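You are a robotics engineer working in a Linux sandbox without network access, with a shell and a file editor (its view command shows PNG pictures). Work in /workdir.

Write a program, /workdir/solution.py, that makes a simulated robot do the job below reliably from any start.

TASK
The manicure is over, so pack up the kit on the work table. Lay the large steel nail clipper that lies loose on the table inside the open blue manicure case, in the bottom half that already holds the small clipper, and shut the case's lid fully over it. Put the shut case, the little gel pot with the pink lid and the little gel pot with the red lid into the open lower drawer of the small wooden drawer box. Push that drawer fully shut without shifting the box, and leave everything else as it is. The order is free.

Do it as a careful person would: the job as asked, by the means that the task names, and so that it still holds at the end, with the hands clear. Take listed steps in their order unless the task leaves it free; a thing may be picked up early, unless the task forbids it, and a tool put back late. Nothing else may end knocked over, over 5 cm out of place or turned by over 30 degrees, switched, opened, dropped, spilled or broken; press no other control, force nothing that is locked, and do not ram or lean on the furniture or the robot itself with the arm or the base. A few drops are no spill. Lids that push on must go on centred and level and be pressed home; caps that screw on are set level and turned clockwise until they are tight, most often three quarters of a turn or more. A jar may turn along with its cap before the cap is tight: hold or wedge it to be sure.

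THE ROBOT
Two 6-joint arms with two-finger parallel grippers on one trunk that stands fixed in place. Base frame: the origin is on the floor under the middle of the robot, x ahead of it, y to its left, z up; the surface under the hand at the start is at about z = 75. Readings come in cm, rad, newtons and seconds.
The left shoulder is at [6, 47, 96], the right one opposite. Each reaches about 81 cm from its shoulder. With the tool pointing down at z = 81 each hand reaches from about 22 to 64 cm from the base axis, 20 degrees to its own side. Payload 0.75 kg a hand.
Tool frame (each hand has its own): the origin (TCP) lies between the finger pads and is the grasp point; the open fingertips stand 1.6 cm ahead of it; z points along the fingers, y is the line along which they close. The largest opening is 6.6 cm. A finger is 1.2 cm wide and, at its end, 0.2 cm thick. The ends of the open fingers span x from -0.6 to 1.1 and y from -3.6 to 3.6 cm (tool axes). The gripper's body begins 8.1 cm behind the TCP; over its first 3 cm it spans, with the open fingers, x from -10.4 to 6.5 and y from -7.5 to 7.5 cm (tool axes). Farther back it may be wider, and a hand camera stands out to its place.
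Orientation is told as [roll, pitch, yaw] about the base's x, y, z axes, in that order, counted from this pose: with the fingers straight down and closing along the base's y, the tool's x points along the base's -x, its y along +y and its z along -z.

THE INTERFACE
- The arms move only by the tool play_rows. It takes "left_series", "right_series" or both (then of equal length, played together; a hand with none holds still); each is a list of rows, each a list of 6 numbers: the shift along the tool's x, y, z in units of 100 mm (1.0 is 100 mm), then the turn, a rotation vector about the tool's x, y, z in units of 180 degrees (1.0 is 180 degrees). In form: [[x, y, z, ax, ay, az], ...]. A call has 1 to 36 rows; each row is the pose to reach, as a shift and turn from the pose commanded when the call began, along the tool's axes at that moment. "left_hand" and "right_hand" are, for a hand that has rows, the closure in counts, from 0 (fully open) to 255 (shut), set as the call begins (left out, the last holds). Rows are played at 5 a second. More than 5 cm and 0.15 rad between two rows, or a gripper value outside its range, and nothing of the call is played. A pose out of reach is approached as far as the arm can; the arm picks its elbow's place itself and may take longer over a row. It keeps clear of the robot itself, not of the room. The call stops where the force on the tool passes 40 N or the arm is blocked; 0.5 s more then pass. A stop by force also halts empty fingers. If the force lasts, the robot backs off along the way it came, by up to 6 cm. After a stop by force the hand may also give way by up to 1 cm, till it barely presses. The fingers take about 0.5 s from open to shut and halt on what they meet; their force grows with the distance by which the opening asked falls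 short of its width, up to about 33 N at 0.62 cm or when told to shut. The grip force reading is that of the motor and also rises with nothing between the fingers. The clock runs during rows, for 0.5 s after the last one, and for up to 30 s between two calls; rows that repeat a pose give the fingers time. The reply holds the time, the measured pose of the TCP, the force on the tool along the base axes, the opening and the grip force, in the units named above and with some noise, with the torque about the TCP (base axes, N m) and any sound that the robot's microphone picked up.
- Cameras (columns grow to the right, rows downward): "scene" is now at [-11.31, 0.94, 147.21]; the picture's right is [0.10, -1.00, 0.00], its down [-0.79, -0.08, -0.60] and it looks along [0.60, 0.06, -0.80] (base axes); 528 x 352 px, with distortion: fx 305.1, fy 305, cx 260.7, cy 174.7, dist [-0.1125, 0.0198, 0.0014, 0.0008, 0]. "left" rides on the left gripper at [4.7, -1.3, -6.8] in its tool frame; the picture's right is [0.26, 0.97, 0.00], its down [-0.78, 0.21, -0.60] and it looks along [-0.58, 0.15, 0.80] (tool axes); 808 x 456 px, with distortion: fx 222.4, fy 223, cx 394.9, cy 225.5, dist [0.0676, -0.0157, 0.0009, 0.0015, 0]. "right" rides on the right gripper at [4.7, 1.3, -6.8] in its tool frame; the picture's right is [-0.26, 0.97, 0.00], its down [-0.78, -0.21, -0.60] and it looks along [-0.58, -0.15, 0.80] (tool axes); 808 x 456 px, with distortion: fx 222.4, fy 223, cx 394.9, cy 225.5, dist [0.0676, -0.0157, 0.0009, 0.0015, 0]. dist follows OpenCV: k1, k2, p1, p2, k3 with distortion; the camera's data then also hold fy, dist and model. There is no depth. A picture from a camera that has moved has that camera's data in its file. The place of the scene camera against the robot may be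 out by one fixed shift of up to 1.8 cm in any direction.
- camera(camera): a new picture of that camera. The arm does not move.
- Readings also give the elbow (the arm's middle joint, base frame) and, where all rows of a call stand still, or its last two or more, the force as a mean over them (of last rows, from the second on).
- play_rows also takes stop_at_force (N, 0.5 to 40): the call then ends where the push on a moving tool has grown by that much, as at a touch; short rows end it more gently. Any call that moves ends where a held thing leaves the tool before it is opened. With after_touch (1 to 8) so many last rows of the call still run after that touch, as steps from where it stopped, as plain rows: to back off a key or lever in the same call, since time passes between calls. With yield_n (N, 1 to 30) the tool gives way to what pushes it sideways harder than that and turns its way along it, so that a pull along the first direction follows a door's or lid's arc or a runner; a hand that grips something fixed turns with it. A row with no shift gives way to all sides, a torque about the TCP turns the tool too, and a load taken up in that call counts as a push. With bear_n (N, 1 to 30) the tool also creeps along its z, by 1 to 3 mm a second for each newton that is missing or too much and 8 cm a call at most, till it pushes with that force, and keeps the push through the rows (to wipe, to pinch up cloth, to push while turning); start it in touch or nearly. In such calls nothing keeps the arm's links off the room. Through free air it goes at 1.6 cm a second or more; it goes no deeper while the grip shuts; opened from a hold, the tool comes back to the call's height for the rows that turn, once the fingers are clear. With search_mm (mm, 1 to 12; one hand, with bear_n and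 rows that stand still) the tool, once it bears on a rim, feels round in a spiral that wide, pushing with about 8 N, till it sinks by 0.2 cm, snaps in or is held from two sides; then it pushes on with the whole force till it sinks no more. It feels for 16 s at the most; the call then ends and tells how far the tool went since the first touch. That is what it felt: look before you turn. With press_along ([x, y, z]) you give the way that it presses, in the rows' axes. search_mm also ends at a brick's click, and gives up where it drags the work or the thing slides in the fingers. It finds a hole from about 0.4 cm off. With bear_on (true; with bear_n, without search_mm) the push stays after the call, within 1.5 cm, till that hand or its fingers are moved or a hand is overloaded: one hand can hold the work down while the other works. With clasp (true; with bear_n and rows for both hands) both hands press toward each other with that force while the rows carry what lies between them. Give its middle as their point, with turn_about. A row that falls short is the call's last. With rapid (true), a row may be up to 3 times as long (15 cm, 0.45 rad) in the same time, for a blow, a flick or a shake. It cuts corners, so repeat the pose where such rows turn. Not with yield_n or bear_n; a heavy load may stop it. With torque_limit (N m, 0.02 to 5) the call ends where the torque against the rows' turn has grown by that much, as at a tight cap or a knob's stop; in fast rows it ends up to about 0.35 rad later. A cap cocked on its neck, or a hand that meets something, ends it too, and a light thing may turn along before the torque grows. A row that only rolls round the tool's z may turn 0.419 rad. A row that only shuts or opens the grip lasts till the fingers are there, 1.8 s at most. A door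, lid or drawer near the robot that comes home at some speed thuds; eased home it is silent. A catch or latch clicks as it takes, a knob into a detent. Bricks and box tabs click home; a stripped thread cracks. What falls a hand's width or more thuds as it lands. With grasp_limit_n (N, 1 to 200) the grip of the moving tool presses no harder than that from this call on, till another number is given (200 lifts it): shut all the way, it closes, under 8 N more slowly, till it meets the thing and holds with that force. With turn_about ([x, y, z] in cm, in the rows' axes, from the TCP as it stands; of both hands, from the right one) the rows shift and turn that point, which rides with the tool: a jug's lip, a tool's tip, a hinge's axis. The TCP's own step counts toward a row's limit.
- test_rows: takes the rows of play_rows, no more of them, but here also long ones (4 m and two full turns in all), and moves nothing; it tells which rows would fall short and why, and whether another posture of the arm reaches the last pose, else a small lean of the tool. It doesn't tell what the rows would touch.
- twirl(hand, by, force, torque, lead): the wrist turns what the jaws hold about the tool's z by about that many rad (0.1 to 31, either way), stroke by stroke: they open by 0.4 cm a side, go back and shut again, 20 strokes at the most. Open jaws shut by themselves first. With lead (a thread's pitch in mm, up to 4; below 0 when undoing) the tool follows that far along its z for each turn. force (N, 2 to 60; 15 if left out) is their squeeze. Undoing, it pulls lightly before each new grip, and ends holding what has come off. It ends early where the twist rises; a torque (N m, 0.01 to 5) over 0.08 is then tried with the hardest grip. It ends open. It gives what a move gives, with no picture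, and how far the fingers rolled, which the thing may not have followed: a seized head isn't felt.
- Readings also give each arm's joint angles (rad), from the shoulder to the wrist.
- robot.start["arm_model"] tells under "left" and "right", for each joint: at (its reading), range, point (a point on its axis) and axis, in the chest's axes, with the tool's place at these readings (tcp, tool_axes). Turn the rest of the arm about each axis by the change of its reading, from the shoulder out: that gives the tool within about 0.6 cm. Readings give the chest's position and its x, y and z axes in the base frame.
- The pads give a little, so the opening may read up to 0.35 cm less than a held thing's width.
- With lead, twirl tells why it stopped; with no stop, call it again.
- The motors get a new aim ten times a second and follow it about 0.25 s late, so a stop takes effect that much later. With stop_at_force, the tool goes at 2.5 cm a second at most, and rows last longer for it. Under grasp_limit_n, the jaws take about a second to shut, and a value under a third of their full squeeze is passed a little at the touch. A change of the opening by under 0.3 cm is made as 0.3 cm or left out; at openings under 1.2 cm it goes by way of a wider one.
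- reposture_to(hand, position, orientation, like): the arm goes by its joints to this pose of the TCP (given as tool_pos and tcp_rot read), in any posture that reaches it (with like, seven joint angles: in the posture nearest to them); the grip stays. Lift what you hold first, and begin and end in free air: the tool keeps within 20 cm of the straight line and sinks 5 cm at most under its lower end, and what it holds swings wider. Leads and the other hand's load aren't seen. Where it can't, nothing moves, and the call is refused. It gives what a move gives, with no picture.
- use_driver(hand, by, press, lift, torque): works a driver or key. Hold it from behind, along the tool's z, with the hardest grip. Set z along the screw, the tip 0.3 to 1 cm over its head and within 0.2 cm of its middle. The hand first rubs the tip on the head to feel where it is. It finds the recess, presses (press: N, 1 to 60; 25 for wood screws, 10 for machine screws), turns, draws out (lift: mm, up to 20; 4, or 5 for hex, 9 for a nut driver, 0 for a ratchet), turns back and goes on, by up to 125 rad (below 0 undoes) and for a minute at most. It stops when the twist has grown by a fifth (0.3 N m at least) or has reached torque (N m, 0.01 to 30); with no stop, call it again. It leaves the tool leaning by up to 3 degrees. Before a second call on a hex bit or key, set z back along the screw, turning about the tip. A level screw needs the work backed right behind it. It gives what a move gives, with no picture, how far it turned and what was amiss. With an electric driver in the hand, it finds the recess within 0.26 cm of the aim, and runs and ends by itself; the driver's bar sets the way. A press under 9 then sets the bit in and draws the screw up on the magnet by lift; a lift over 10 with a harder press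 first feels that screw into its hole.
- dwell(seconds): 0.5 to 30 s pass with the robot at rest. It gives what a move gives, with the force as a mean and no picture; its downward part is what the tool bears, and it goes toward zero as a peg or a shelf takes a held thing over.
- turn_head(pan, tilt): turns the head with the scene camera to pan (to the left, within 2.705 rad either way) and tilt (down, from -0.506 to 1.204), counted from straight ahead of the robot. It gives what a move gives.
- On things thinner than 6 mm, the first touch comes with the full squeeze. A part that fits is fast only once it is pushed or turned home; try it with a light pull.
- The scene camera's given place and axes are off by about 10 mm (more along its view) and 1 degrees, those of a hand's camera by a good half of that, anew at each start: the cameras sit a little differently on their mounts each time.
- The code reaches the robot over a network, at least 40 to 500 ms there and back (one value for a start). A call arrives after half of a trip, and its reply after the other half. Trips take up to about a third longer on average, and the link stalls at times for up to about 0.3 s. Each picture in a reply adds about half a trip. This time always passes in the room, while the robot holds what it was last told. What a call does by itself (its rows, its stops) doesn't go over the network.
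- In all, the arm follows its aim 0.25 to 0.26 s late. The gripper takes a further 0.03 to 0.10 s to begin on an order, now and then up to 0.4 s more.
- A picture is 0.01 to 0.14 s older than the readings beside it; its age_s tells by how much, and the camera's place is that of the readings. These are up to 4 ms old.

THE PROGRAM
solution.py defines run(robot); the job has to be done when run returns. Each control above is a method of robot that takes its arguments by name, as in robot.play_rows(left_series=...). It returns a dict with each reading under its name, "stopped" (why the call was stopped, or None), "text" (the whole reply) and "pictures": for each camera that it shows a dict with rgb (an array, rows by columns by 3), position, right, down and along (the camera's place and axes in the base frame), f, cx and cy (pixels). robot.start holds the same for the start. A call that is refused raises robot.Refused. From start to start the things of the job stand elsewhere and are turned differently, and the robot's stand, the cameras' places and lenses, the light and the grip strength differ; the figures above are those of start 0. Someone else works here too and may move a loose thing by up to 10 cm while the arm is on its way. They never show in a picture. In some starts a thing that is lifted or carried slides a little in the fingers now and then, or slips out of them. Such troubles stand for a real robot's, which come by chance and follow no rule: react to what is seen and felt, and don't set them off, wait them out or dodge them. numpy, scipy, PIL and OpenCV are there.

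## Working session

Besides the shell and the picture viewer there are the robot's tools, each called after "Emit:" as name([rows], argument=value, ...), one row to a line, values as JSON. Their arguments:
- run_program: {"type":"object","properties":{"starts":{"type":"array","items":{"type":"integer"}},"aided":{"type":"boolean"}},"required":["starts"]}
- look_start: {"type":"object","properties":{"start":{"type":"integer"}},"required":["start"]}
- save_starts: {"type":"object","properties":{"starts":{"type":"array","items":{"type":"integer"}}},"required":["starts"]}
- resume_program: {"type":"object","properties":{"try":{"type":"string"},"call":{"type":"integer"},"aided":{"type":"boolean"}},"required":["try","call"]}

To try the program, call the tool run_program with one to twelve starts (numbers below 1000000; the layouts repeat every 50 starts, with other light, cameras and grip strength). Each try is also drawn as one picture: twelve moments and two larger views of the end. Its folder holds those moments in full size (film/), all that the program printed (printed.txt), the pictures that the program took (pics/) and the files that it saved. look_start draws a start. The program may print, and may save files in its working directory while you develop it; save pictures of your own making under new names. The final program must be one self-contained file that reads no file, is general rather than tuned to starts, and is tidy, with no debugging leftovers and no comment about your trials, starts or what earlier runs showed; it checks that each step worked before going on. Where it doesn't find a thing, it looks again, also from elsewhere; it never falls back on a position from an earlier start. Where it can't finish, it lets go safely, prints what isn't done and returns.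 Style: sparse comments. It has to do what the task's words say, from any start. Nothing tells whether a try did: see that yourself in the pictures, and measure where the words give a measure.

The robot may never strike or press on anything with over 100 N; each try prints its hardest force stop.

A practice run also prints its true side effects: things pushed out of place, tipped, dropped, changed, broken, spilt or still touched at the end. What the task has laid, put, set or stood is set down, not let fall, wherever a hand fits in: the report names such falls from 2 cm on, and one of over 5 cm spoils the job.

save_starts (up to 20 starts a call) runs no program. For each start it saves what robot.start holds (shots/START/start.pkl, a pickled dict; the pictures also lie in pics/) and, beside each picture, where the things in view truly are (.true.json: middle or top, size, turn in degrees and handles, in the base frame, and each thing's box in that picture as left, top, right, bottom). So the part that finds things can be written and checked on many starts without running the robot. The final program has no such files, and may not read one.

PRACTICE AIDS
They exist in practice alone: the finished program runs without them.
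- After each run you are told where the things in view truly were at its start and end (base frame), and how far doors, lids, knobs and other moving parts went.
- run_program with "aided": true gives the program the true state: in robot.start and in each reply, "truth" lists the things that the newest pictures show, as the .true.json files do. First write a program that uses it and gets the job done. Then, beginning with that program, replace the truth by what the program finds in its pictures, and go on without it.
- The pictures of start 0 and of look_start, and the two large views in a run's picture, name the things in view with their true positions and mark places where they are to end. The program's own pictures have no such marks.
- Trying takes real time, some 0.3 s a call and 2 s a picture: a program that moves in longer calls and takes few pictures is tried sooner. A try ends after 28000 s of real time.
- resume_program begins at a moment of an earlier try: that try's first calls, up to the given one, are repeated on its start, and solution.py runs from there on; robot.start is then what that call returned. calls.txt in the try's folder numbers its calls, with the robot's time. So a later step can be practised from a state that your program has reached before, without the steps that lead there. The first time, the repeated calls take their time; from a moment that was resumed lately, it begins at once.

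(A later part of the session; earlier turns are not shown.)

```bash
cd /workdir/dev; ls; wc -l src/*; cat build.sh; cat src/10_base.py src/20_arm.py
```

```text
_all.py
a.png
base0.py
build.sh
err.pkl
harness.py
lay.py
lib.py
m0.png
m12.png
m24.png
m36.png
m48.png
mont.py
show.py
src
t1.py
t10.py
t11.py
t12.py
t13.py
t14.py
t15.py
t16.py
t2.py
t3.py
t4.py
t5.py
t6.py
t7.py
t8.py
t9.py
vis0.py
x1.py
x2.py
x3.py
  117 src/10_base.py
  220 src/20_arm.py
  156 src/30_view.py
  205 src/40_case.py
  103 src/50_small.py
  167 src/55_drawer.py
   78 src/60_room.py
  128 src/70_search.py
  182 src/80_kit.py
  197 src/85_stow.py
   69 src/90_job.py
 1622 total
#!/bin/bash
cd /workdir/dev
python3 - "$@" <<'P'
import glob,sys
src='\n\n'.join(open(f).read() for f in sorted(glob.glob('src/*.py')))
if sys.argv[1:]!=['final']:
    for f in sys.argv[1:]: src+='\n\n'+open(f).read()
    src+=open('harness.py').read()
compile(src,'solution.py','exec'); open('/workdir/solution.py','w').write(src)
P
"""Pack the manicure kit into the drawer box. Lengths are in cm, angles in rad."""
import copy
from dataclasses import dataclass, replace
from functools import lru_cache

import cv2
import numpy as np
from scipy.ndimage import map_coordinates
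from scipy.optimize import least_squares
from scipy.spatial.transform import Rotation

TABLE = 75.0
UP = np.array([0.0, 0.0, 1.0])
DEG = np.pi / 180

# The robot
DOWN = np.diag([-1.0, 1.0, -1.0])
FLANGE = np.array([[0.0, 0.0, 1.0], [0.0, 1.0, 0.0], [-1.0, 0.0, 0.0]])
UPPER_ARM, FOREARM, HAND, ELBOW_BEND = np.hypot(30, 6), 30.0, 20.0, np.arctan2(6, 30)
MAX_OPENING = 6.6
TIP = np.array([0.47, 0.0, 1.6])
FINGER_OUTLINE = np.array([[1.245, 4.0, 0.2], [0.964, 3.324, 1.615], [-0.022, 3.293, 1.551], [-1.032, 3.556, -1.4]])
STAND = np.array([[[-50, -75, 70], [18.6, 75, 83.5]], [[-4, 38, 70], [15, 56, 97]], [[-4, -56, 70], [15, -38, 97]]])


class Trouble(Exception):
    """A step did not work out."""


class Lost(Trouble):
    """Another attempt would not help."""


class Stopped(Trouble):
    """The robot broke off a move."""


def rot_x(a):
    c, s = np.cos(a), np.sin(a)
    return np.array([[1, 0, 0], [0, c, -s], [0, s, c]])


def rot_y(a):
    c, s = np.cos(a), np.sin(a)
    return np.array([[c, 0, s], [0, 1, 0], [-s, 0, c]])


def rot_z(a):
    c, s = np.cos(a), np.sin(a)
    return np.array([[c, -s, 0], [s, c, 0], [0, 0, 1]])


def rot_vec(w):
    return Rotation.from_rotvec(w).as_matrix()


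def vec_of(R):
    return Rotation.from_matrix(R).as_rotvec()


def wrap(a, period=2 * np.pi):
    return (a + period / 2) % period - period / 2


def unit(v):
    return v / np.maximum(np.linalg.norm(v, axis=-1, keepdims=True), 1e-9)


def at(xy, z):
    return np.array([xy[0], xy[1], z])


def heading(a):
    return np.array([np.cos(a), np.sin(a), 0.0])


def pointing(yaw, tilt=0.0, lean=0.0):
    """Tool axes with the fingers down, swung by tilt toward the direction yaw and by lean to its left."""
    return rot_z(yaw) @ rot_x(lean) @ rot_y(-tilt) @ DOWN


def raised(pose, dz):
    return pose[0] + dz * UP, pose[1]


def excess(value, limit, scale):
    return max(0.0, value - limit) / scale


def least(options):
    """The option whose first entry is the smallest."""
    return min(options, key=lambda option: option[0])


def grid(*axes):
    return np.array(np.meshgrid(*axes, indexing="ij"), float).reshape(len(axes), -1).T


@dataclass(eq=False)
class Solid:
    """Blocks, each given by its low and high corner, in a level frame of their own."""
    origin: np.ndarray
    yaw: float
    blocks: np.ndarray

    def gap(self, points):
        local = ((points - self.origin) @ rot_z(self.yaw))[:, None]
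        beyond = np.maximum(self.blocks[:, 0] - local, local - self.blocks[:, 1])
        return (np.linalg.norm(np.maximum(beyond, 0), axis=-1) + np.minimum(beyond.max(-1), 0)).min()


def behind_blocks(points, eye, blocks):
    """Which points the blocks hide from eye."""
    start = points[..., None, :]
    way = eye - start + 1e-9
    near, far = np.sort([(blocks[:, 0] + 0.04 - start) / way, (blocks[:, 1] - 0.04 - start) / way], axis=0)
    return (np.maximum(near.max(-1), 0) < np.minimum(far.min(-1), 1)).any(-1)
@lru_cache(64)
def hand_points(opening, sign):
    """Points on the fingers, rail, cameras and wrist, from the fingertips along the tool's axes."""
    fingers = [[x, side * (opening / 2 + 0.2 + 0.36 * back), 1.6 - back] for back in np.arange(0, 9.7, 1.2)
               for x in (max(-0.34 * back, -2), min(0.96 + 0.2 * back, 2)) for side in (1, -1)]
    rail = grid([-2, 2], np.linspace(-7.5, 7.5, 7), [-8.1, -11])
    box = grid([-10.6, -9, -7.5, -6, -4], [-2.1, 2.1], [-8.1, -10.5, -13])
    camera = grid([3.5, 5, 6.5], sign * 1.3 + np.array([-2, 2]), [-6.2, -8.5, -11])
    wrist = grid([-3, 3], [-3.5, 3.5], [-15, -19])
    return np.vstack([fingers, rail, box, camera, wrist]) - TIP


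@dataclass(eq=False)
class Load:
    """What a hand holds: the hand's pose in the thing's frame, the thing's shape and where it came from."""
    grip: tuple
    blocks: np.ndarray
    width: float
    origin: tuple

    def points(self):
        corners = grid(*(np.linspace(a, b, 2 + int((b - a) / 2)) for a, b in self.blocks[0].T))
        return (corners - self.grip[0]) @ self.grip[1]


class Arm:
    """One arm, with its joints' dead band fed forward and its pose error taken out.

    A pose is the true place of the fingertips and the tool's axes.
    """

    def __init__(self, robot, side):
        self.robot, self.side = robot, side
        self.sign = 1 if side == "right" else -1
        self.shoulder = np.array([6.0, -47.0 * self.sign, 96.0])
        self.reply = robot.start
        self.command = self.read_tcp()
        self.band = np.array([[-4, -3, -10, -2, -5, -5], [4, 36, 11, 2, 8, 4]]) / 1000
        self.error = np.array([0.0, 0.0, -0.2])
        self.error_spread = np.array([0.05, 0.05, 0.5])
        self.mount, self.load = None, None

    def forward(self, q):
        base = rot_z(self.sign * q[0])
        fore = base @ rot_y(q[1] + q[2] - np.pi / 2)
        wrist = self.shoulder + base @ rot_y(q[1] + ELBOW_BEND) @ UP * UPPER_ARM + fore[:, 0] * FOREARM
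        R = fore @ rot_x(self.sign * q[3]) @ rot_y(q[4]) @ rot_x(self.sign * q[5]) @ FLANGE
        return wrist + R[:, 2] * HAND, R

    def inverse(self, p, R):
        w = p - R[:, 2] * HAND - self.shoulder
        d = min(max(np.linalg.norm(w), 5), UPPER_ARM + FOREARM - 0.05)
        lift = np.arccos((UPPER_ARM ** 2 + d * d - FOREARM ** 2) / (2 * UPPER_ARM * d))
        elbow = np.pi + ELBOW_BEND - np.arccos((UPPER_ARM ** 2 + FOREARM ** 2 - d * d) / (2 * UPPER_ARM * FOREARM))
        turn, pitch = np.arctan2(w[1], w[0]), np.arctan2(np.hypot(w[0], w[1]), w[2]) - lift - ELBOW_BEND
        M = (rot_z(turn) @ rot_y(pitch + elbow - np.pi / 2)).T @ R @ FLANGE.T
        return np.array([self.sign * turn, pitch, elbow, self.sign * np.arctan2(M[1, 0], -M[2, 0]),
                         np.arccos(min(max(M[0, 0], -1), 1)), self.sign * np.arctan2(M[0, 1], M[0, 2])])

    def strain(self, pose):
        """Zero for an easy pose, about three at the limits of reach and joints."""
        tip, R = pose
        p = tip - R @ TIP
        q, reach = self.inverse(p, R), np.linalg.norm(p - R[:, 2] * HAND - self.shoulder)
        return (excess(reach, 56, 1.4) + excess(q[2], 2.85, 0.08) + excess(abs(q[3]), 0.9, 0.3) + excess(0.65, q[4], 0.1)
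                + excess(q[4], 1.95, 0.08) + excess(abs(q[5]), 2.7, 0.1))

    def bearing(self, p):
        return np.arctan2(p[1] - self.shoulder[1], p[0] - self.shoulder[0])

    def read_tcp(self):
        angles = self.reply[self.side + "_tcp_rot"]
        return np.array(self.reply[self.side + "_tool_pos"]), Rotation.from_euler("xyz", angles).as_matrix() @ DOWN

    def lean(self, p):
        return rot_vec(rot_z(self.bearing(p)) @ at(self.error, 0.0))

    def pose(self):
        p, R = self.read_tcp()
        R = self.lean(p) @ R
        return p + self.error[2] * UP + R @ TIP, R

    def joints_for(self, pose):
        tip, R = pose
        return self.inverse(tip - R @ TIP - self.error[2] * UP, self.lean(tip).T @ R)

    def opening(self):
        return self.reply[self.side + "_opening"]

    def holds(self):
        return self.load is not None and self.opening() > 0.5 * self.load.width

    def play(self, tcps, opening=None):
        """Play commanded poses of the TCP. Gives what the replies said."""
        options, said = {}, ""
        if opening is not None:
            options[self.side + "_hand"] = int(round(255 * np.clip(1 - opening / MAX_OPENING, 0, 1)))
        for first in range(0, len(tcps), 36):
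            p0, R0 = self.command
            part = tcps[first:first + 36]
            rows = [[*map(float, R0.T @ (p - p0) / 10), *map(float, vec_of(R0.T @ R) / np.pi)] for p, R in part]
            try:
                self.reply = self.robot.play_rows(**{self.side + "_series": rows}, **options)
            except self.robot.Refused as refusal:
                raise Trouble(f"a move was refused: {refusal}") from refusal
            said += self.reply["text"]
            self.command = part[-1]
            if self.reply["stopped"] or "commanded pose is now the measured" in self.reply["text"]:
                self.command = self.read_tcp()
            if self.reply["stopped"]:
                raise Stopped(f"the {self.side} arm was stopped: {self.reply['stopped']}")
            if self.load is not None and not self.holds():
                raise Trouble(f"the {self.side} hand lost its load")
        return said

    def line(self, start, goal, step):
        """Joint angles along a straight line of the TCP."""
        (p0, R0), (p1, R1) = self.forward(start), self.forward(goal)
        n = int(np.ceil(max(np.linalg.norm(p1 - p0) / step, np.abs(goal - start)[3:].max() / 0.12, 1)))
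        swing = np.cross(R0[:, 2], R1[:, 2])
        swing = unit(swing) * np.arctan2(np.linalg.norm(swing), R0[:, 2] @ R1[:, 2])
        path = []
        for t in np.arange(1, n + 1) / n:
            path.append(self.inverse(p0 + t * (p1 - p0), rot_vec(t * swing) @ R0))
            path[-1][5] = start[5] + t * (goal[5] - start[5])
        return path

    def follow(self, poses, step=3.0, opening=None, free=True):
        """Move through poses and ease in at the last. Free moves also refresh the dead band."""
        path = [self.inverse(*self.read_tcp())]
        for pose in poses:
            path += self.line(path[-1], self.joints_for(pose), step)
        if np.abs(path[-1] - path[-2]).max() > 0.03:
            path[-1:] = [path[-2] + share * (path[-1] - path[-2]) for share in (0.6, 0.9, 1.0)]
        low, high = self.band
        lag = np.clip(wrap(path[0] - self.inverse(*self.command)), low, high)
        run, tcps, (p0, R0) = np.zeros(6), [], self.command
        for before, q in zip(path, path[1:]):
            d = q - before
            run = np.where(run * d > 0, run + d, np.where(np.abs(d) > 1e-4, d, run))
            lag = lag + np.clip(np.abs(run) / 0.0015, 0, 1) * (np.where(run > 0, low, high) - lag)
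            p, R = self.forward(q - lag)
            w = vec_of(R0.T @ R)
            n = int(np.ceil(max(np.linalg.norm(p - p0) / 4.9, np.linalg.norm(w) / 0.147, 1e-9)))
            tcps += [(p0 + (p - p0) * k / n, R0 @ rot_vec(w * k / n)) for k in range(1, n + 1)]
            p0, R0 = p, R
        said = self.play(tcps, opening)
        seen = wrap(self.inverse(*self.read_tcp()) - self.inverse(*self.command))
        if free and np.abs(seen).max() < 0.09:
            gain = np.clip(np.abs(run) / 0.004, 0, 0.75)
            self.band = self.band + gain * np.array([run > 0, run < 0]) * (seen - self.band)
        return said

    def move(self, pose, **options):
        return self.follow([pose], **options)

    def miss(self, pose):
        """How far the fingertips are off the pose: lengthwise, in the way they close, and in height."""
        off = self.pose()[0] - pose[0]
        across = unit(at(pose[1][:, 1], 0.0))
        return np.abs([off @ np.cross(across, UP), off @ across, off[2]])

    def settle(self, pose, within=(0.25, 0.2, 0.5), step=1.5):
        for _ in range(6):
            if (self.miss(pose) < within).all():
                return
            self.move(pose, step=step)
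        if self.miss(pose).max() > 1.5:
            raise Trouble(f"the {self.side} hand does not get to its place")

    def touch_down(self, pose, beyond=1.3):
        """Lower the hand till it no longer follows. Gives how far above the pose it came to rest."""
        self.move(raised(pose, 1.0), step=0.8, free=False)
        for dz in np.arange(0.6, -beyond, -0.35):
            before = self.pose()[0][2]
            self.move(raised(pose, dz), step=0.4, free=False)
            height = self.pose()[0][2]
            if height - pose[0][2] - dz > 0.3 and before - height < 0.16:
                break
        return self.pose()[0][2] - pose[0][2]

    def grip(self, opening):
        self.play([self.command] * 4, opening)
        return self.opening()

    def reposture(self, pose):
        """Go by the joints, which also makes the commanded pose known exactly."""
        tip, R = pose
        p, angles = tip - R @ TIP, Rotation.from_matrix(R @ DOWN).as_euler("xyz")
        self.reply = self.robot.reposture_to(hand=self.side, position=p.tolist(), orientation=angles.tolist(),
                                             like=np.insert(self.inverse(p, R), 2, 0).tolist())
        self.command = self.read_tcp() if self.reply["stopped"] else (p, R)

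    def picture(self):
        return self.robot.camera(camera=self.side)["pictures"][self.side]

    def view(self, picture):
        """The picture with its camera put where it truly is, as far as that is known."""
        view = View(picture)
        place, axes = nominal_mount(self.sign)
        R = view.R @ axes.T
        p = view.t - R @ place
        view.tcp, view.tool = p + self.error[2] * UP, self.lean(p) @ R
        view.t, view.R = view.tcp + view.tool @ self.mount[0], view.tool @ self.mount[1]
        view.spread, view.opening = self.error_spread, self.opening()
        if self.load is not None:
            tip, axes = self.load.grip
            view.load = TIP - tip @ axes, axes.T, self.load.blocks + np.array([[-0.3], [0.3]])
        return view

    def look(self):
        return self.view(self.picture())

    def learn(self, view, fix):
        """Take over the lean and height that a fitted model gave for this view."""
        self.error = self.error + at(rot_z(-self.bearing(view.tcp)) @ at(fix, 0.0), fix[2])
        self.error_spread = np.array([0.012, 0.012, 0.2])

    def doubt(self):
        self.error_spread = np.maximum(self.error_spread, [0.025, 0.025, 0.4])
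```

```bash
cd /workdir/dev; cat src/30_view.py src/40_case.py
```

```text
class View:
    """A picture with its camera."""

    def __init__(self, picture):
        self.rgb = np.asarray(picture["rgb"])
        self.t = np.array(picture["position"], float)
        u, _, v = np.linalg.svd(np.column_stack([picture["right"], picture["down"], picture["along"]]))
        self.R = u @ v
        self.f = np.array([picture["f"], picture.get("fy", picture["f"])])
        self.c = np.array([picture["cx"], picture["cy"]])
        self.dist = np.array(picture.get("dist", np.zeros(5)))
        self.tcp, self.tool, self.opening, self.load = self.t, None, None, None
        self.spread = np.array([0.015, 0.015, 0.8])
        self.smooth = cv2.GaussianBlur(self.rgb.astype(np.float32), (0, 0), 0.7)

    def shifted(self, turn, shift):
        view, Q = copy.copy(self), rot_vec(turn)
        view.R, view.t, view.tcp = Q @ self.R, self.tcp + Q @ (self.t - self.tcp) + shift, self.tcp + shift
        view.tool = None if self.tool is None else Q @ self.tool
        return view

    def fixed(self, fix):
        return self.shifted(at(fix, 0.0), fix[2] * UP)

    def lens(self, x, y):
        k1, k2, p1, p2 = self.dist[:4]
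        r = np.minimum(x * x + y * y, 4.2)
        return 1 + k1 * r + k2 * r * r, 2 * p1 * x * y + p2 * (r + 2 * x * x), p1 * (r + 2 * y * y) + 2 * p2 * x * y

    def project(self, points):
        X = (points - self.t) @ self.R
        z = np.maximum(X[..., 2], 0.05)
        x, y = X[..., 0] / z, X[..., 1] / z
        k, dx, dy = self.lens(x, y)
        return np.stack([x * k + dx, y * k + dy], -1) * self.f + self.c

    def rays(self, uv):
        m = (np.asarray(uv, float) - self.c) / self.f
        x, y = m[..., 0], m[..., 1]
        for _ in range(10):
            k, dx, dy = self.lens(x, y)
            x, y = (m[..., 0] - dx) / k, (m[..., 1] - dy) / k
        return np.stack([x, y, np.ones_like(x)], -1) @ self.R.T

    def on_level(self, uv, z):
        rays = self.rays(uv)
        return self.t + rays * ((z - self.t[2]) / np.minimum(rays[..., 2], -1e-3))[..., None]

    def scale(self, points):
        """Pixels to a centimetre at these points."""
        return self.f[0] / np.maximum((points - self.t) @ self.R[:, 2], 1.0)

    def tip_pose(self):
        return self.tcp + self.tool @ TIP, self.tool

    def shows(self, points, margin=0.0):
        """Whether points lie in the picture and not behind the hand's own fingers or their load."""
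        uv = self.project(points)
        inside = (uv > 2).all(-1) & (uv < np.array(self.rgb.shape[1::-1]) - 3).all(-1) & ((points - self.t) @ self.R[:, 2] > 1)
        if self.tool is None:
            return inside
        eye, X = (self.t - self.tcp) @ self.tool, (points - self.tcp) @ self.tool
        for z in np.arange(1.6, -4.5, -0.4):
            back = 1.6 - z
            cut = eye + (X - eye) * ((z - eye[2]) / np.maximum(X[..., 2] - eye[2], 1e-3))[..., None]
            across = np.abs(cut[..., 1]) - self.opening / 2
            inside &= ~((X[..., 2] > z) & (across > -0.08 - margin) & (across < 0.3 + 0.5 * back + margin)
                        & (cut[..., 0] > -0.1 - 0.36 * back - margin) & (cut[..., 0] < 1.05 + 0.2 * back + margin))
        if self.load is not None:
            place, axes, blocks = self.load
            inside &= ~behind_blocks((X - place) @ axes, (eye - place) @ axes, blocks)
        return inside

    def normals(self, points, tangents):
        uv = self.project(points)
        along = unit(self.project(points + 0.05 * tangents) - uv)
        return uv, np.column_stack([along[:, 1], -along[:, 0]])

    def table_colour(self):
        pixels = self.smooth[::4, ::4].reshape(-1, 3)
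        r, g, b = pixels.T
        wood = (r > 1.2 * g) & (g > 1.15 * b) & (r > 45)
        return np.median(pixels[wood], axis=0) if wood.sum() > 200 else np.array([140.0, 80.0, 45.0])


def sample(image, uv):
    return map_coordinates(image, [uv[..., 1], uv[..., 0]], order=1, mode="nearest")


def peak(offsets, response):
    i = np.clip(response.argmax(1), 1, len(offsets) - 2)
    a, b, c = (response[np.arange(len(i)), i + k] for k in (-1, 0, 1))
    return offsets[i] + np.clip((a - c) / np.minimum(2 * (a - 2 * b + c), -1e-9), -1, 1) * (offsets[1] - offsets[0]), b


def profile(image, uv, normals, offsets):
    return sample(image, uv[:, None] + offsets[..., None] * normals[:, None])


def find_steps(image, uv, normals, reach, rising=True):
    """Offset and size of the steepest step of the image along each normal."""
    offsets = np.arange(-reach, reach + 0.01, 0.5)
    rise = profile(image, uv, normals, offsets + 1) - profile(image, uv, normals, offsets - 1)
    return peak(offsets, rise if rising else np.abs(rise))


def find_ridges(image, uv, normals, widths, reach):
    """Offset and height of the best bright line of the given width along each normal."""
    offsets = np.linspace(-reach, reach, 33)
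    taps = ((-1, -0.5), (-0.3, 1 / 3), (0, 1 / 3), (0.3, 1 / 3), (1, -0.5))
    return peak(offsets, sum(k * profile(image, uv, normals, offsets + o * widths[:, None]) for o, k in taps))


def polyline(corners, spacing, trim=0.0):
    points, tangents = [], []
    for a, b in zip(corners, corners[1:]):
        length = np.linalg.norm(b - a)
        for s in np.linspace(trim, length - trim, max(2, int(length / spacing))):
            points.append(a + unit(b - a) * s)
            tangents.append(unit(b - a))
    return np.array(points), np.array(tangents)


def nominal_mount(sign):
    along, right = unit(np.array([-0.5772, -0.1535 * sign, 0.802])), np.array([-0.2565 * sign, 0.9665, 0.0])
    right = unit(right - along * (along @ right))
    return np.array([4.73, 1.26 * sign, -6.76]), np.column_stack([right, np.cross(along, right), along])


def find_mount(pictures, sign):
    """Where the hand camera sits in the tool frame, from the outline of the open fingers."""
    view = View(pictures[0])
    view.t, view.R = nominal_mount(sign)
    view.tcp = view.t
    red = np.max([np.asarray(p["rgb"])[..., 0] for p in pictures], axis=0).astype(np.float32)
    image = np.minimum(cv2.GaussianBlur(red, (0, 0), 0.8), 0.8 * view.table_colour()[0])
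    image /= image.max()
    outlines = [polyline(FINGER_OUTLINE * [1, 1, 1], 0.2, 0.12), polyline((FINGER_OUTLINE * [1, -1, 1])[::-1], 0.2, 0.12)]
    points, tangents = (np.vstack(part) for part in zip(*outlines))
    tangents = -tangents
    shifts = np.mgrid[-1.5:1.51:0.125, -1.2:1.21:0.12, -1.8:1.81:0.2].reshape(3, -1).T
    normals, uv = view.normals(points, tangents)[1], view.project(points - shifts[:, None])
    contrast = np.clip(sample(image, uv + 3 * normals) - sample(image, uv - 3 * normals), -0.35, 0.35).mean(1)
    x = np.r_[shifts[contrast.argmax()], 0, 0, 0]
    for reach in (5, 3, 3):
        uv, normals = view.shifted(x[3:], x[:3]).normals(points, tangents)
        offset, size = find_steps(image, uv, normals, reach)
        found, weight = uv + offset[:, None] * normals, np.clip(size / 0.15, 0, 1)

        def misfit(x):
            gap = ((view.shifted(x[3:], x[:3]).project(points) - found) * normals).sum(1)
            return np.r_[gap * weight / 0.5, x[:3] / 0.5, x[3:] / 0.008]

        x = least_squares(misfit, x, loss="soft_l1").x
    best = view.shifted(x[3:], x[:3])
    return (best.t, best.R), np.mean((np.abs(offset) < 1) & (weight > 0.5))
CASE_HALF = np.array([5.25, 3.0])
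HINGE = np.array([0.0, 3.1, 0.0])


def rounded_outline(half_x, half_y, radius, spacing):
    """Points and outward normals round a rectangle with round corners."""
    points, normals = [], []
    for k, (sx, sy) in enumerate(((1, 1), (-1, 1), (-1, -1), (1, -1))):
        corner = np.array([sx * (half_x - radius), sy * (half_y - radius), 0.0])
        for a in np.linspace(0, np.pi / 2, max(2, round(1.57 * radius / spacing)), endpoint=False) + k * np.pi / 2:
            points.append(corner + radius * heading(a))
            normals.append(heading(a))
        n, length = heading((k + 1) * np.pi / 2), 2 * ((half_x, half_y)[k % 2] - radius)
        for s in np.linspace(0, length, max(1, round(length / spacing)), endpoint=False):
            points.append(corner + radius * n + s * np.cross(UP, n))
            normals.append(n)
    return np.array(points), np.array(normals)


RIM, RIM_NORMALS = rounded_outline(5.05, 2.81, 1.15, 0.35)
LINING = np.array([[x, y, 0.0] for x in (-3.8, -1.3, 1.3, 3.8) for y in (-1.7, 0.0, 1.7)])


@dataclass(eq=False)
class Case:
    """Its frame lies in the joint between the halves, with y toward the hinge."""
    xy: np.ndarray
    yaw: float
    lid: float = 92 * DEG
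    rock: float = 3.6 * DEG
    floor: float = TABLE
    score: float = 0.0

    def axes(self):
        return rot_z(self.yaw) @ rot_x(-self.rock)

    def origin(self):
        return at(self.xy, self.floor + 1.0 + 2.8 * abs(np.sin(self.rock)))

    def world(self, points):
        return np.asarray(points) @ self.axes().T + self.origin()

    def local(self, points):
        return (points - self.origin()) @ self.axes()

    def on_lid(self, points):
        return (np.asarray(points) - HINGE) @ rot_x(-self.lid).T + HINGE

    def is_shut(self):
        return self.lid < 8 * DEG

    def covers(self, xy):
        return bool((np.abs(self.local(at(xy, self.floor + 1))[:2]) < CASE_HALF).all())

    def place(self, grip):
        """A pose given in the case's frame, with the case taken as level."""
        return self.world(grip[0]), rot_z(self.yaw) @ grip[1]

    def solid(self):
        lid = self.on_lid(grid([-5.25, 5.25], [-3, 3], [0, 1.1]))
        return Solid(self.origin(), self.yaw, np.array([[[-5.25, -3.5, -1], [5.25, 3.3, 0]], [at(lid.min(0), -1), lid.max(0)]]))

    def rims(self):
        along = np.cross(UP, RIM_NORMALS)
        points = np.vstack([RIM - 0.2 * UP, self.on_lid(RIM + 0.15 * UP)])
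        return self.world(points), np.vstack([along, along @ rot_x(-self.lid).T]) @ self.axes().T

    def rims_in_sight(self, eye):
        """Which rim points neither the lid hides nor the hinge blurs."""
        Q = rot_x(-self.lid)
        e, p = (self.local(eye) - HINGE) @ Q + HINGE, (RIM - 0.2 * UP - HINGE) @ Q + HINGE
        bottom, lid = (RIM[:, 1] < 2.6) | (np.abs(RIM[:, 0]) > 3.2), RIM[:, 1] < 1.6
        for z in (0.0, 0.9):
            share = (z - e[2]) / (p[:, 2] - e[2] + 1e-9)
            cut = e + (p - e) * share[:, None]
            bottom &= ~((share > 0) & (share < 1) & (np.abs(cut[:, :2]) < CASE_HALF + 0.1).all(1))
        if e[2] > -2:
            facing = (unit(e - RIM) * RIM_NORMALS).sum(1)
            lid &= facing > (0.85 if e[2] > 1 else 0.3)
        return np.r_[bottom, lid]


def metal_image(view):
    return np.minimum(view.smooth.min(2) / view.table_colour()[0], 0.85)


def fit_open_case(view, guess, metal=None):
    """Refine a case by its bright rims. Gives it and the lean and height that the view lacks."""
    metal = metal_image(view) if metal is None else metal
    start = np.r_[guess.xy, guess.yaw, guess.lid, guess.rock, 0, 0, 0]
    spread = np.r_[5, 5, 1, 8 * DEG, 1.2 * DEG, view.spread]
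    x = start.copy()
    for reach in (0.6, 0.4, 0.3, 0.25):
        case, seen = Case(x[:2], *x[2:5]), view.fixed(x[5:])
        points, tangents = case.rims()
        use = case.rims_in_sight(seen.t) & seen.shows(points, 0.1)
        if use.sum() < 25:
            return Case(x[:2], *x[2:5]), x[5:]
        uv, normals = seen.normals(points[use], tangents[use])
        scale = seen.scale(points[use])
        offset, height = find_ridges(metal, uv, normals, np.maximum(0.38 * scale, 2.2), reach * np.median(scale) + 0.7)
        found, weight = uv + offset[:, None] * normals, np.clip((height - 0.08) / 0.15, 0, 1)
        noise = 0.3 + 0.03 * scale

        def misfit(x):
            gap = ((view.fixed(x[5:]).project(Case(x[:2], *x[2:5]).rims()[0][use]) - found) * normals).sum(1)
            return np.r_[gap * weight / noise, 2 * (x - start) / spread]

        result = least_squares(misfit, x, x_scale=spread, max_nfev=12, loss=robust_head(use.sum()))
        x = result.x
    good = weight * (np.abs(result.fun[:use.sum()]) < 1.8)
    return Case(x[:2], *x[2:5], score=good.sum() / (use.sum() + 20)), x[5:]


def robust_head(count):
    """A Cauchy loss on the first residuals and a plain one on the priors after them."""
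    def loss(z):
        rho = np.array([z, np.ones_like(z), np.zeros_like(z)])
        rho[:, :count] = np.log1p(z[:count]), 1 / (1 + z[:count]), -1 / (1 + z[:count]) ** 2
        return rho
    return loss


def find_open_case(view, near, radius, lid=92 * DEG):
    """Search round a place for the open case."""
    metal = metal_image(view)
    pixels = view.scale(at(near, TABLE + 1))
    ridge = cv2.GaussianBlur(metal, (0, 0), 0.2 * pixels) - cv2.GaussianBlur(metal, (0, 0), 0.7 * pixels)
    ridge = np.clip(ridge / 0.1, -0.5, 1)
    dark = np.clip((0.55 - view.smooth[..., 0] / view.table_colour()[0]) / 0.15, -1, 1)
    shifts = np.mgrid[-radius:radius + 0.01:0.33, -radius:radius + 0.01:0.33, 0:1].reshape(3, -1).T
    centres = at(near, TABLE + 1) + shifts
    shifts = shifts[(cv2.blur(dark, (int(2 * pixels) + 1,) * 2) > -0.5)[tuple(clipped(view, centres).T[::-1])]]
    if not len(shifts):
        return Case(np.array(near[:2]), 0.0), np.zeros(3)
    ranked = []
    for yaw in np.arange(-np.pi, np.pi, 6 * DEG):
        case = Case(np.array(near[:2]), yaw, lid)
        rims = case.rims()[0][case.rims_in_sight(view.t)][::3]
        lining = case.world(np.vstack([LINING - 0.6 * UP, case.on_lid(LINING + 0.7 * UP)]))
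        score = sample(ridge, view.project(rims + shifts[:, None])).sum(1)
        score += 0.6 * sample(dark, view.project(lining + shifts[:, None])).sum(1)
        ranked.append((score.max(), yaw, near[:2] + shifts[score.argmax(), :2]))
    picks = []
    for _, yaw, xy in sorted(ranked, key=lambda r: -r[0]):
        if len(picks) < 3 and all(abs(wrap(yaw - p.yaw)) > 20 * DEG for p in picks):
            picks.append(Case(xy, yaw, lid))
    return max((fit_open_case(view, p, metal) for p in picks), key=lambda r: r[0].score)


def clipped(view, points):
    return np.clip(view.project(points), 0, np.array(view.rgb.shape[1::-1]) - 1).astype(int)


SHELL, SHELL_NORMALS = rounded_outline(*CASE_HALF, 1.35, 0.3)
SHELL_PROFILE = np.array([[0.12, -0.8], [0.0, -0.35], [0.0, 0.35], [0.12, 0.8], [0.3, 1.0]])


def wood_image(view):
    wood = view.table_colour()
    return (view.smooth[..., 0] - view.smooth[..., 2]) / (wood[0] - wood[2])


def shut_outline(case, eye):
    """The shut case's silhouette from eye, in its own frame, leaving out hinge and clasp."""
    edge = SHELL[:, None] - SHELL_NORMALS[:, None] * SHELL_PROFILE[:, :1] + UP * SHELL_PROFILE[:, 1:]
    sight = edge - case.local(eye)
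    outward = (sight * SHELL_NORMALS[:, None]).sum(-1) / -sight[..., 2]
    points = edge[np.arange(len(edge)), outward.argmax(1)]
    hinge = (SHELL[:, 1] > 2.5) & (np.abs(SHELL[:, 0]) < 3.3)
    clasp = (SHELL[:, 1] < -2.5) & (np.abs(SHELL[:, 0]) < 1.0)
    return points[~hinge & ~clasp], np.cross(UP, SHELL_NORMALS)[~hinge & ~clasp]


def fit_shut_case(view, guess):
    wood = wood_image(view)
    start = np.r_[guess.xy, guess.yaw, 0, 0, 0]
    spread = np.r_[5, 5, 1, view.spread]
    x = start.copy()

    def make(x):
        return replace(guess, xy=x[:2], yaw=x[2])

    for reach in (0.7, 0.4, 0.25, 0.2):
        case, seen = make(x), view.fixed(x[3:])
        local, tangents = shut_outline(case, seen.t)
        use = seen.shows(case.world(local), 0.15)
        if use.sum() < 15:
            return replace(case, score=0.0), x[3:]
        points = case.world(local[use])
        uv, normals = seen.normals(points, tangents[use] @ case.axes().T)
        normals *= np.sign(((seen.project(case.world(1.1 * local[use] * [1, 1, 1 / 1.1])) - uv) * normals).sum(1))[:, None]
        scale = seen.scale(points)
        offset, size = find_steps(wood, uv, normals, np.ceil(reach * np.median(scale)))
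        found, weight = uv + offset[:, None] * normals, np.clip((size - 0.04) / 0.1, 0, 1)
        noise = 0.3 + 0.04 * scale

        def misfit(x):
            gap = ((view.fixed(x[3:]).project(make(x).world(local[use])) - found) * normals).sum(1)
            return np.r_[gap * weight / noise, 2 * (x - start) / spread]

        result = least_squares(misfit, x, x_scale=spread, max_nfev=12, loss=robust_head(use.sum()))
        x = result.x
    good = weight * (np.abs(result.fun[:use.sum()]) < 1.8)
    return replace(make(x), score=good.sum() / (use.sum() + 8)), x[3:]
```

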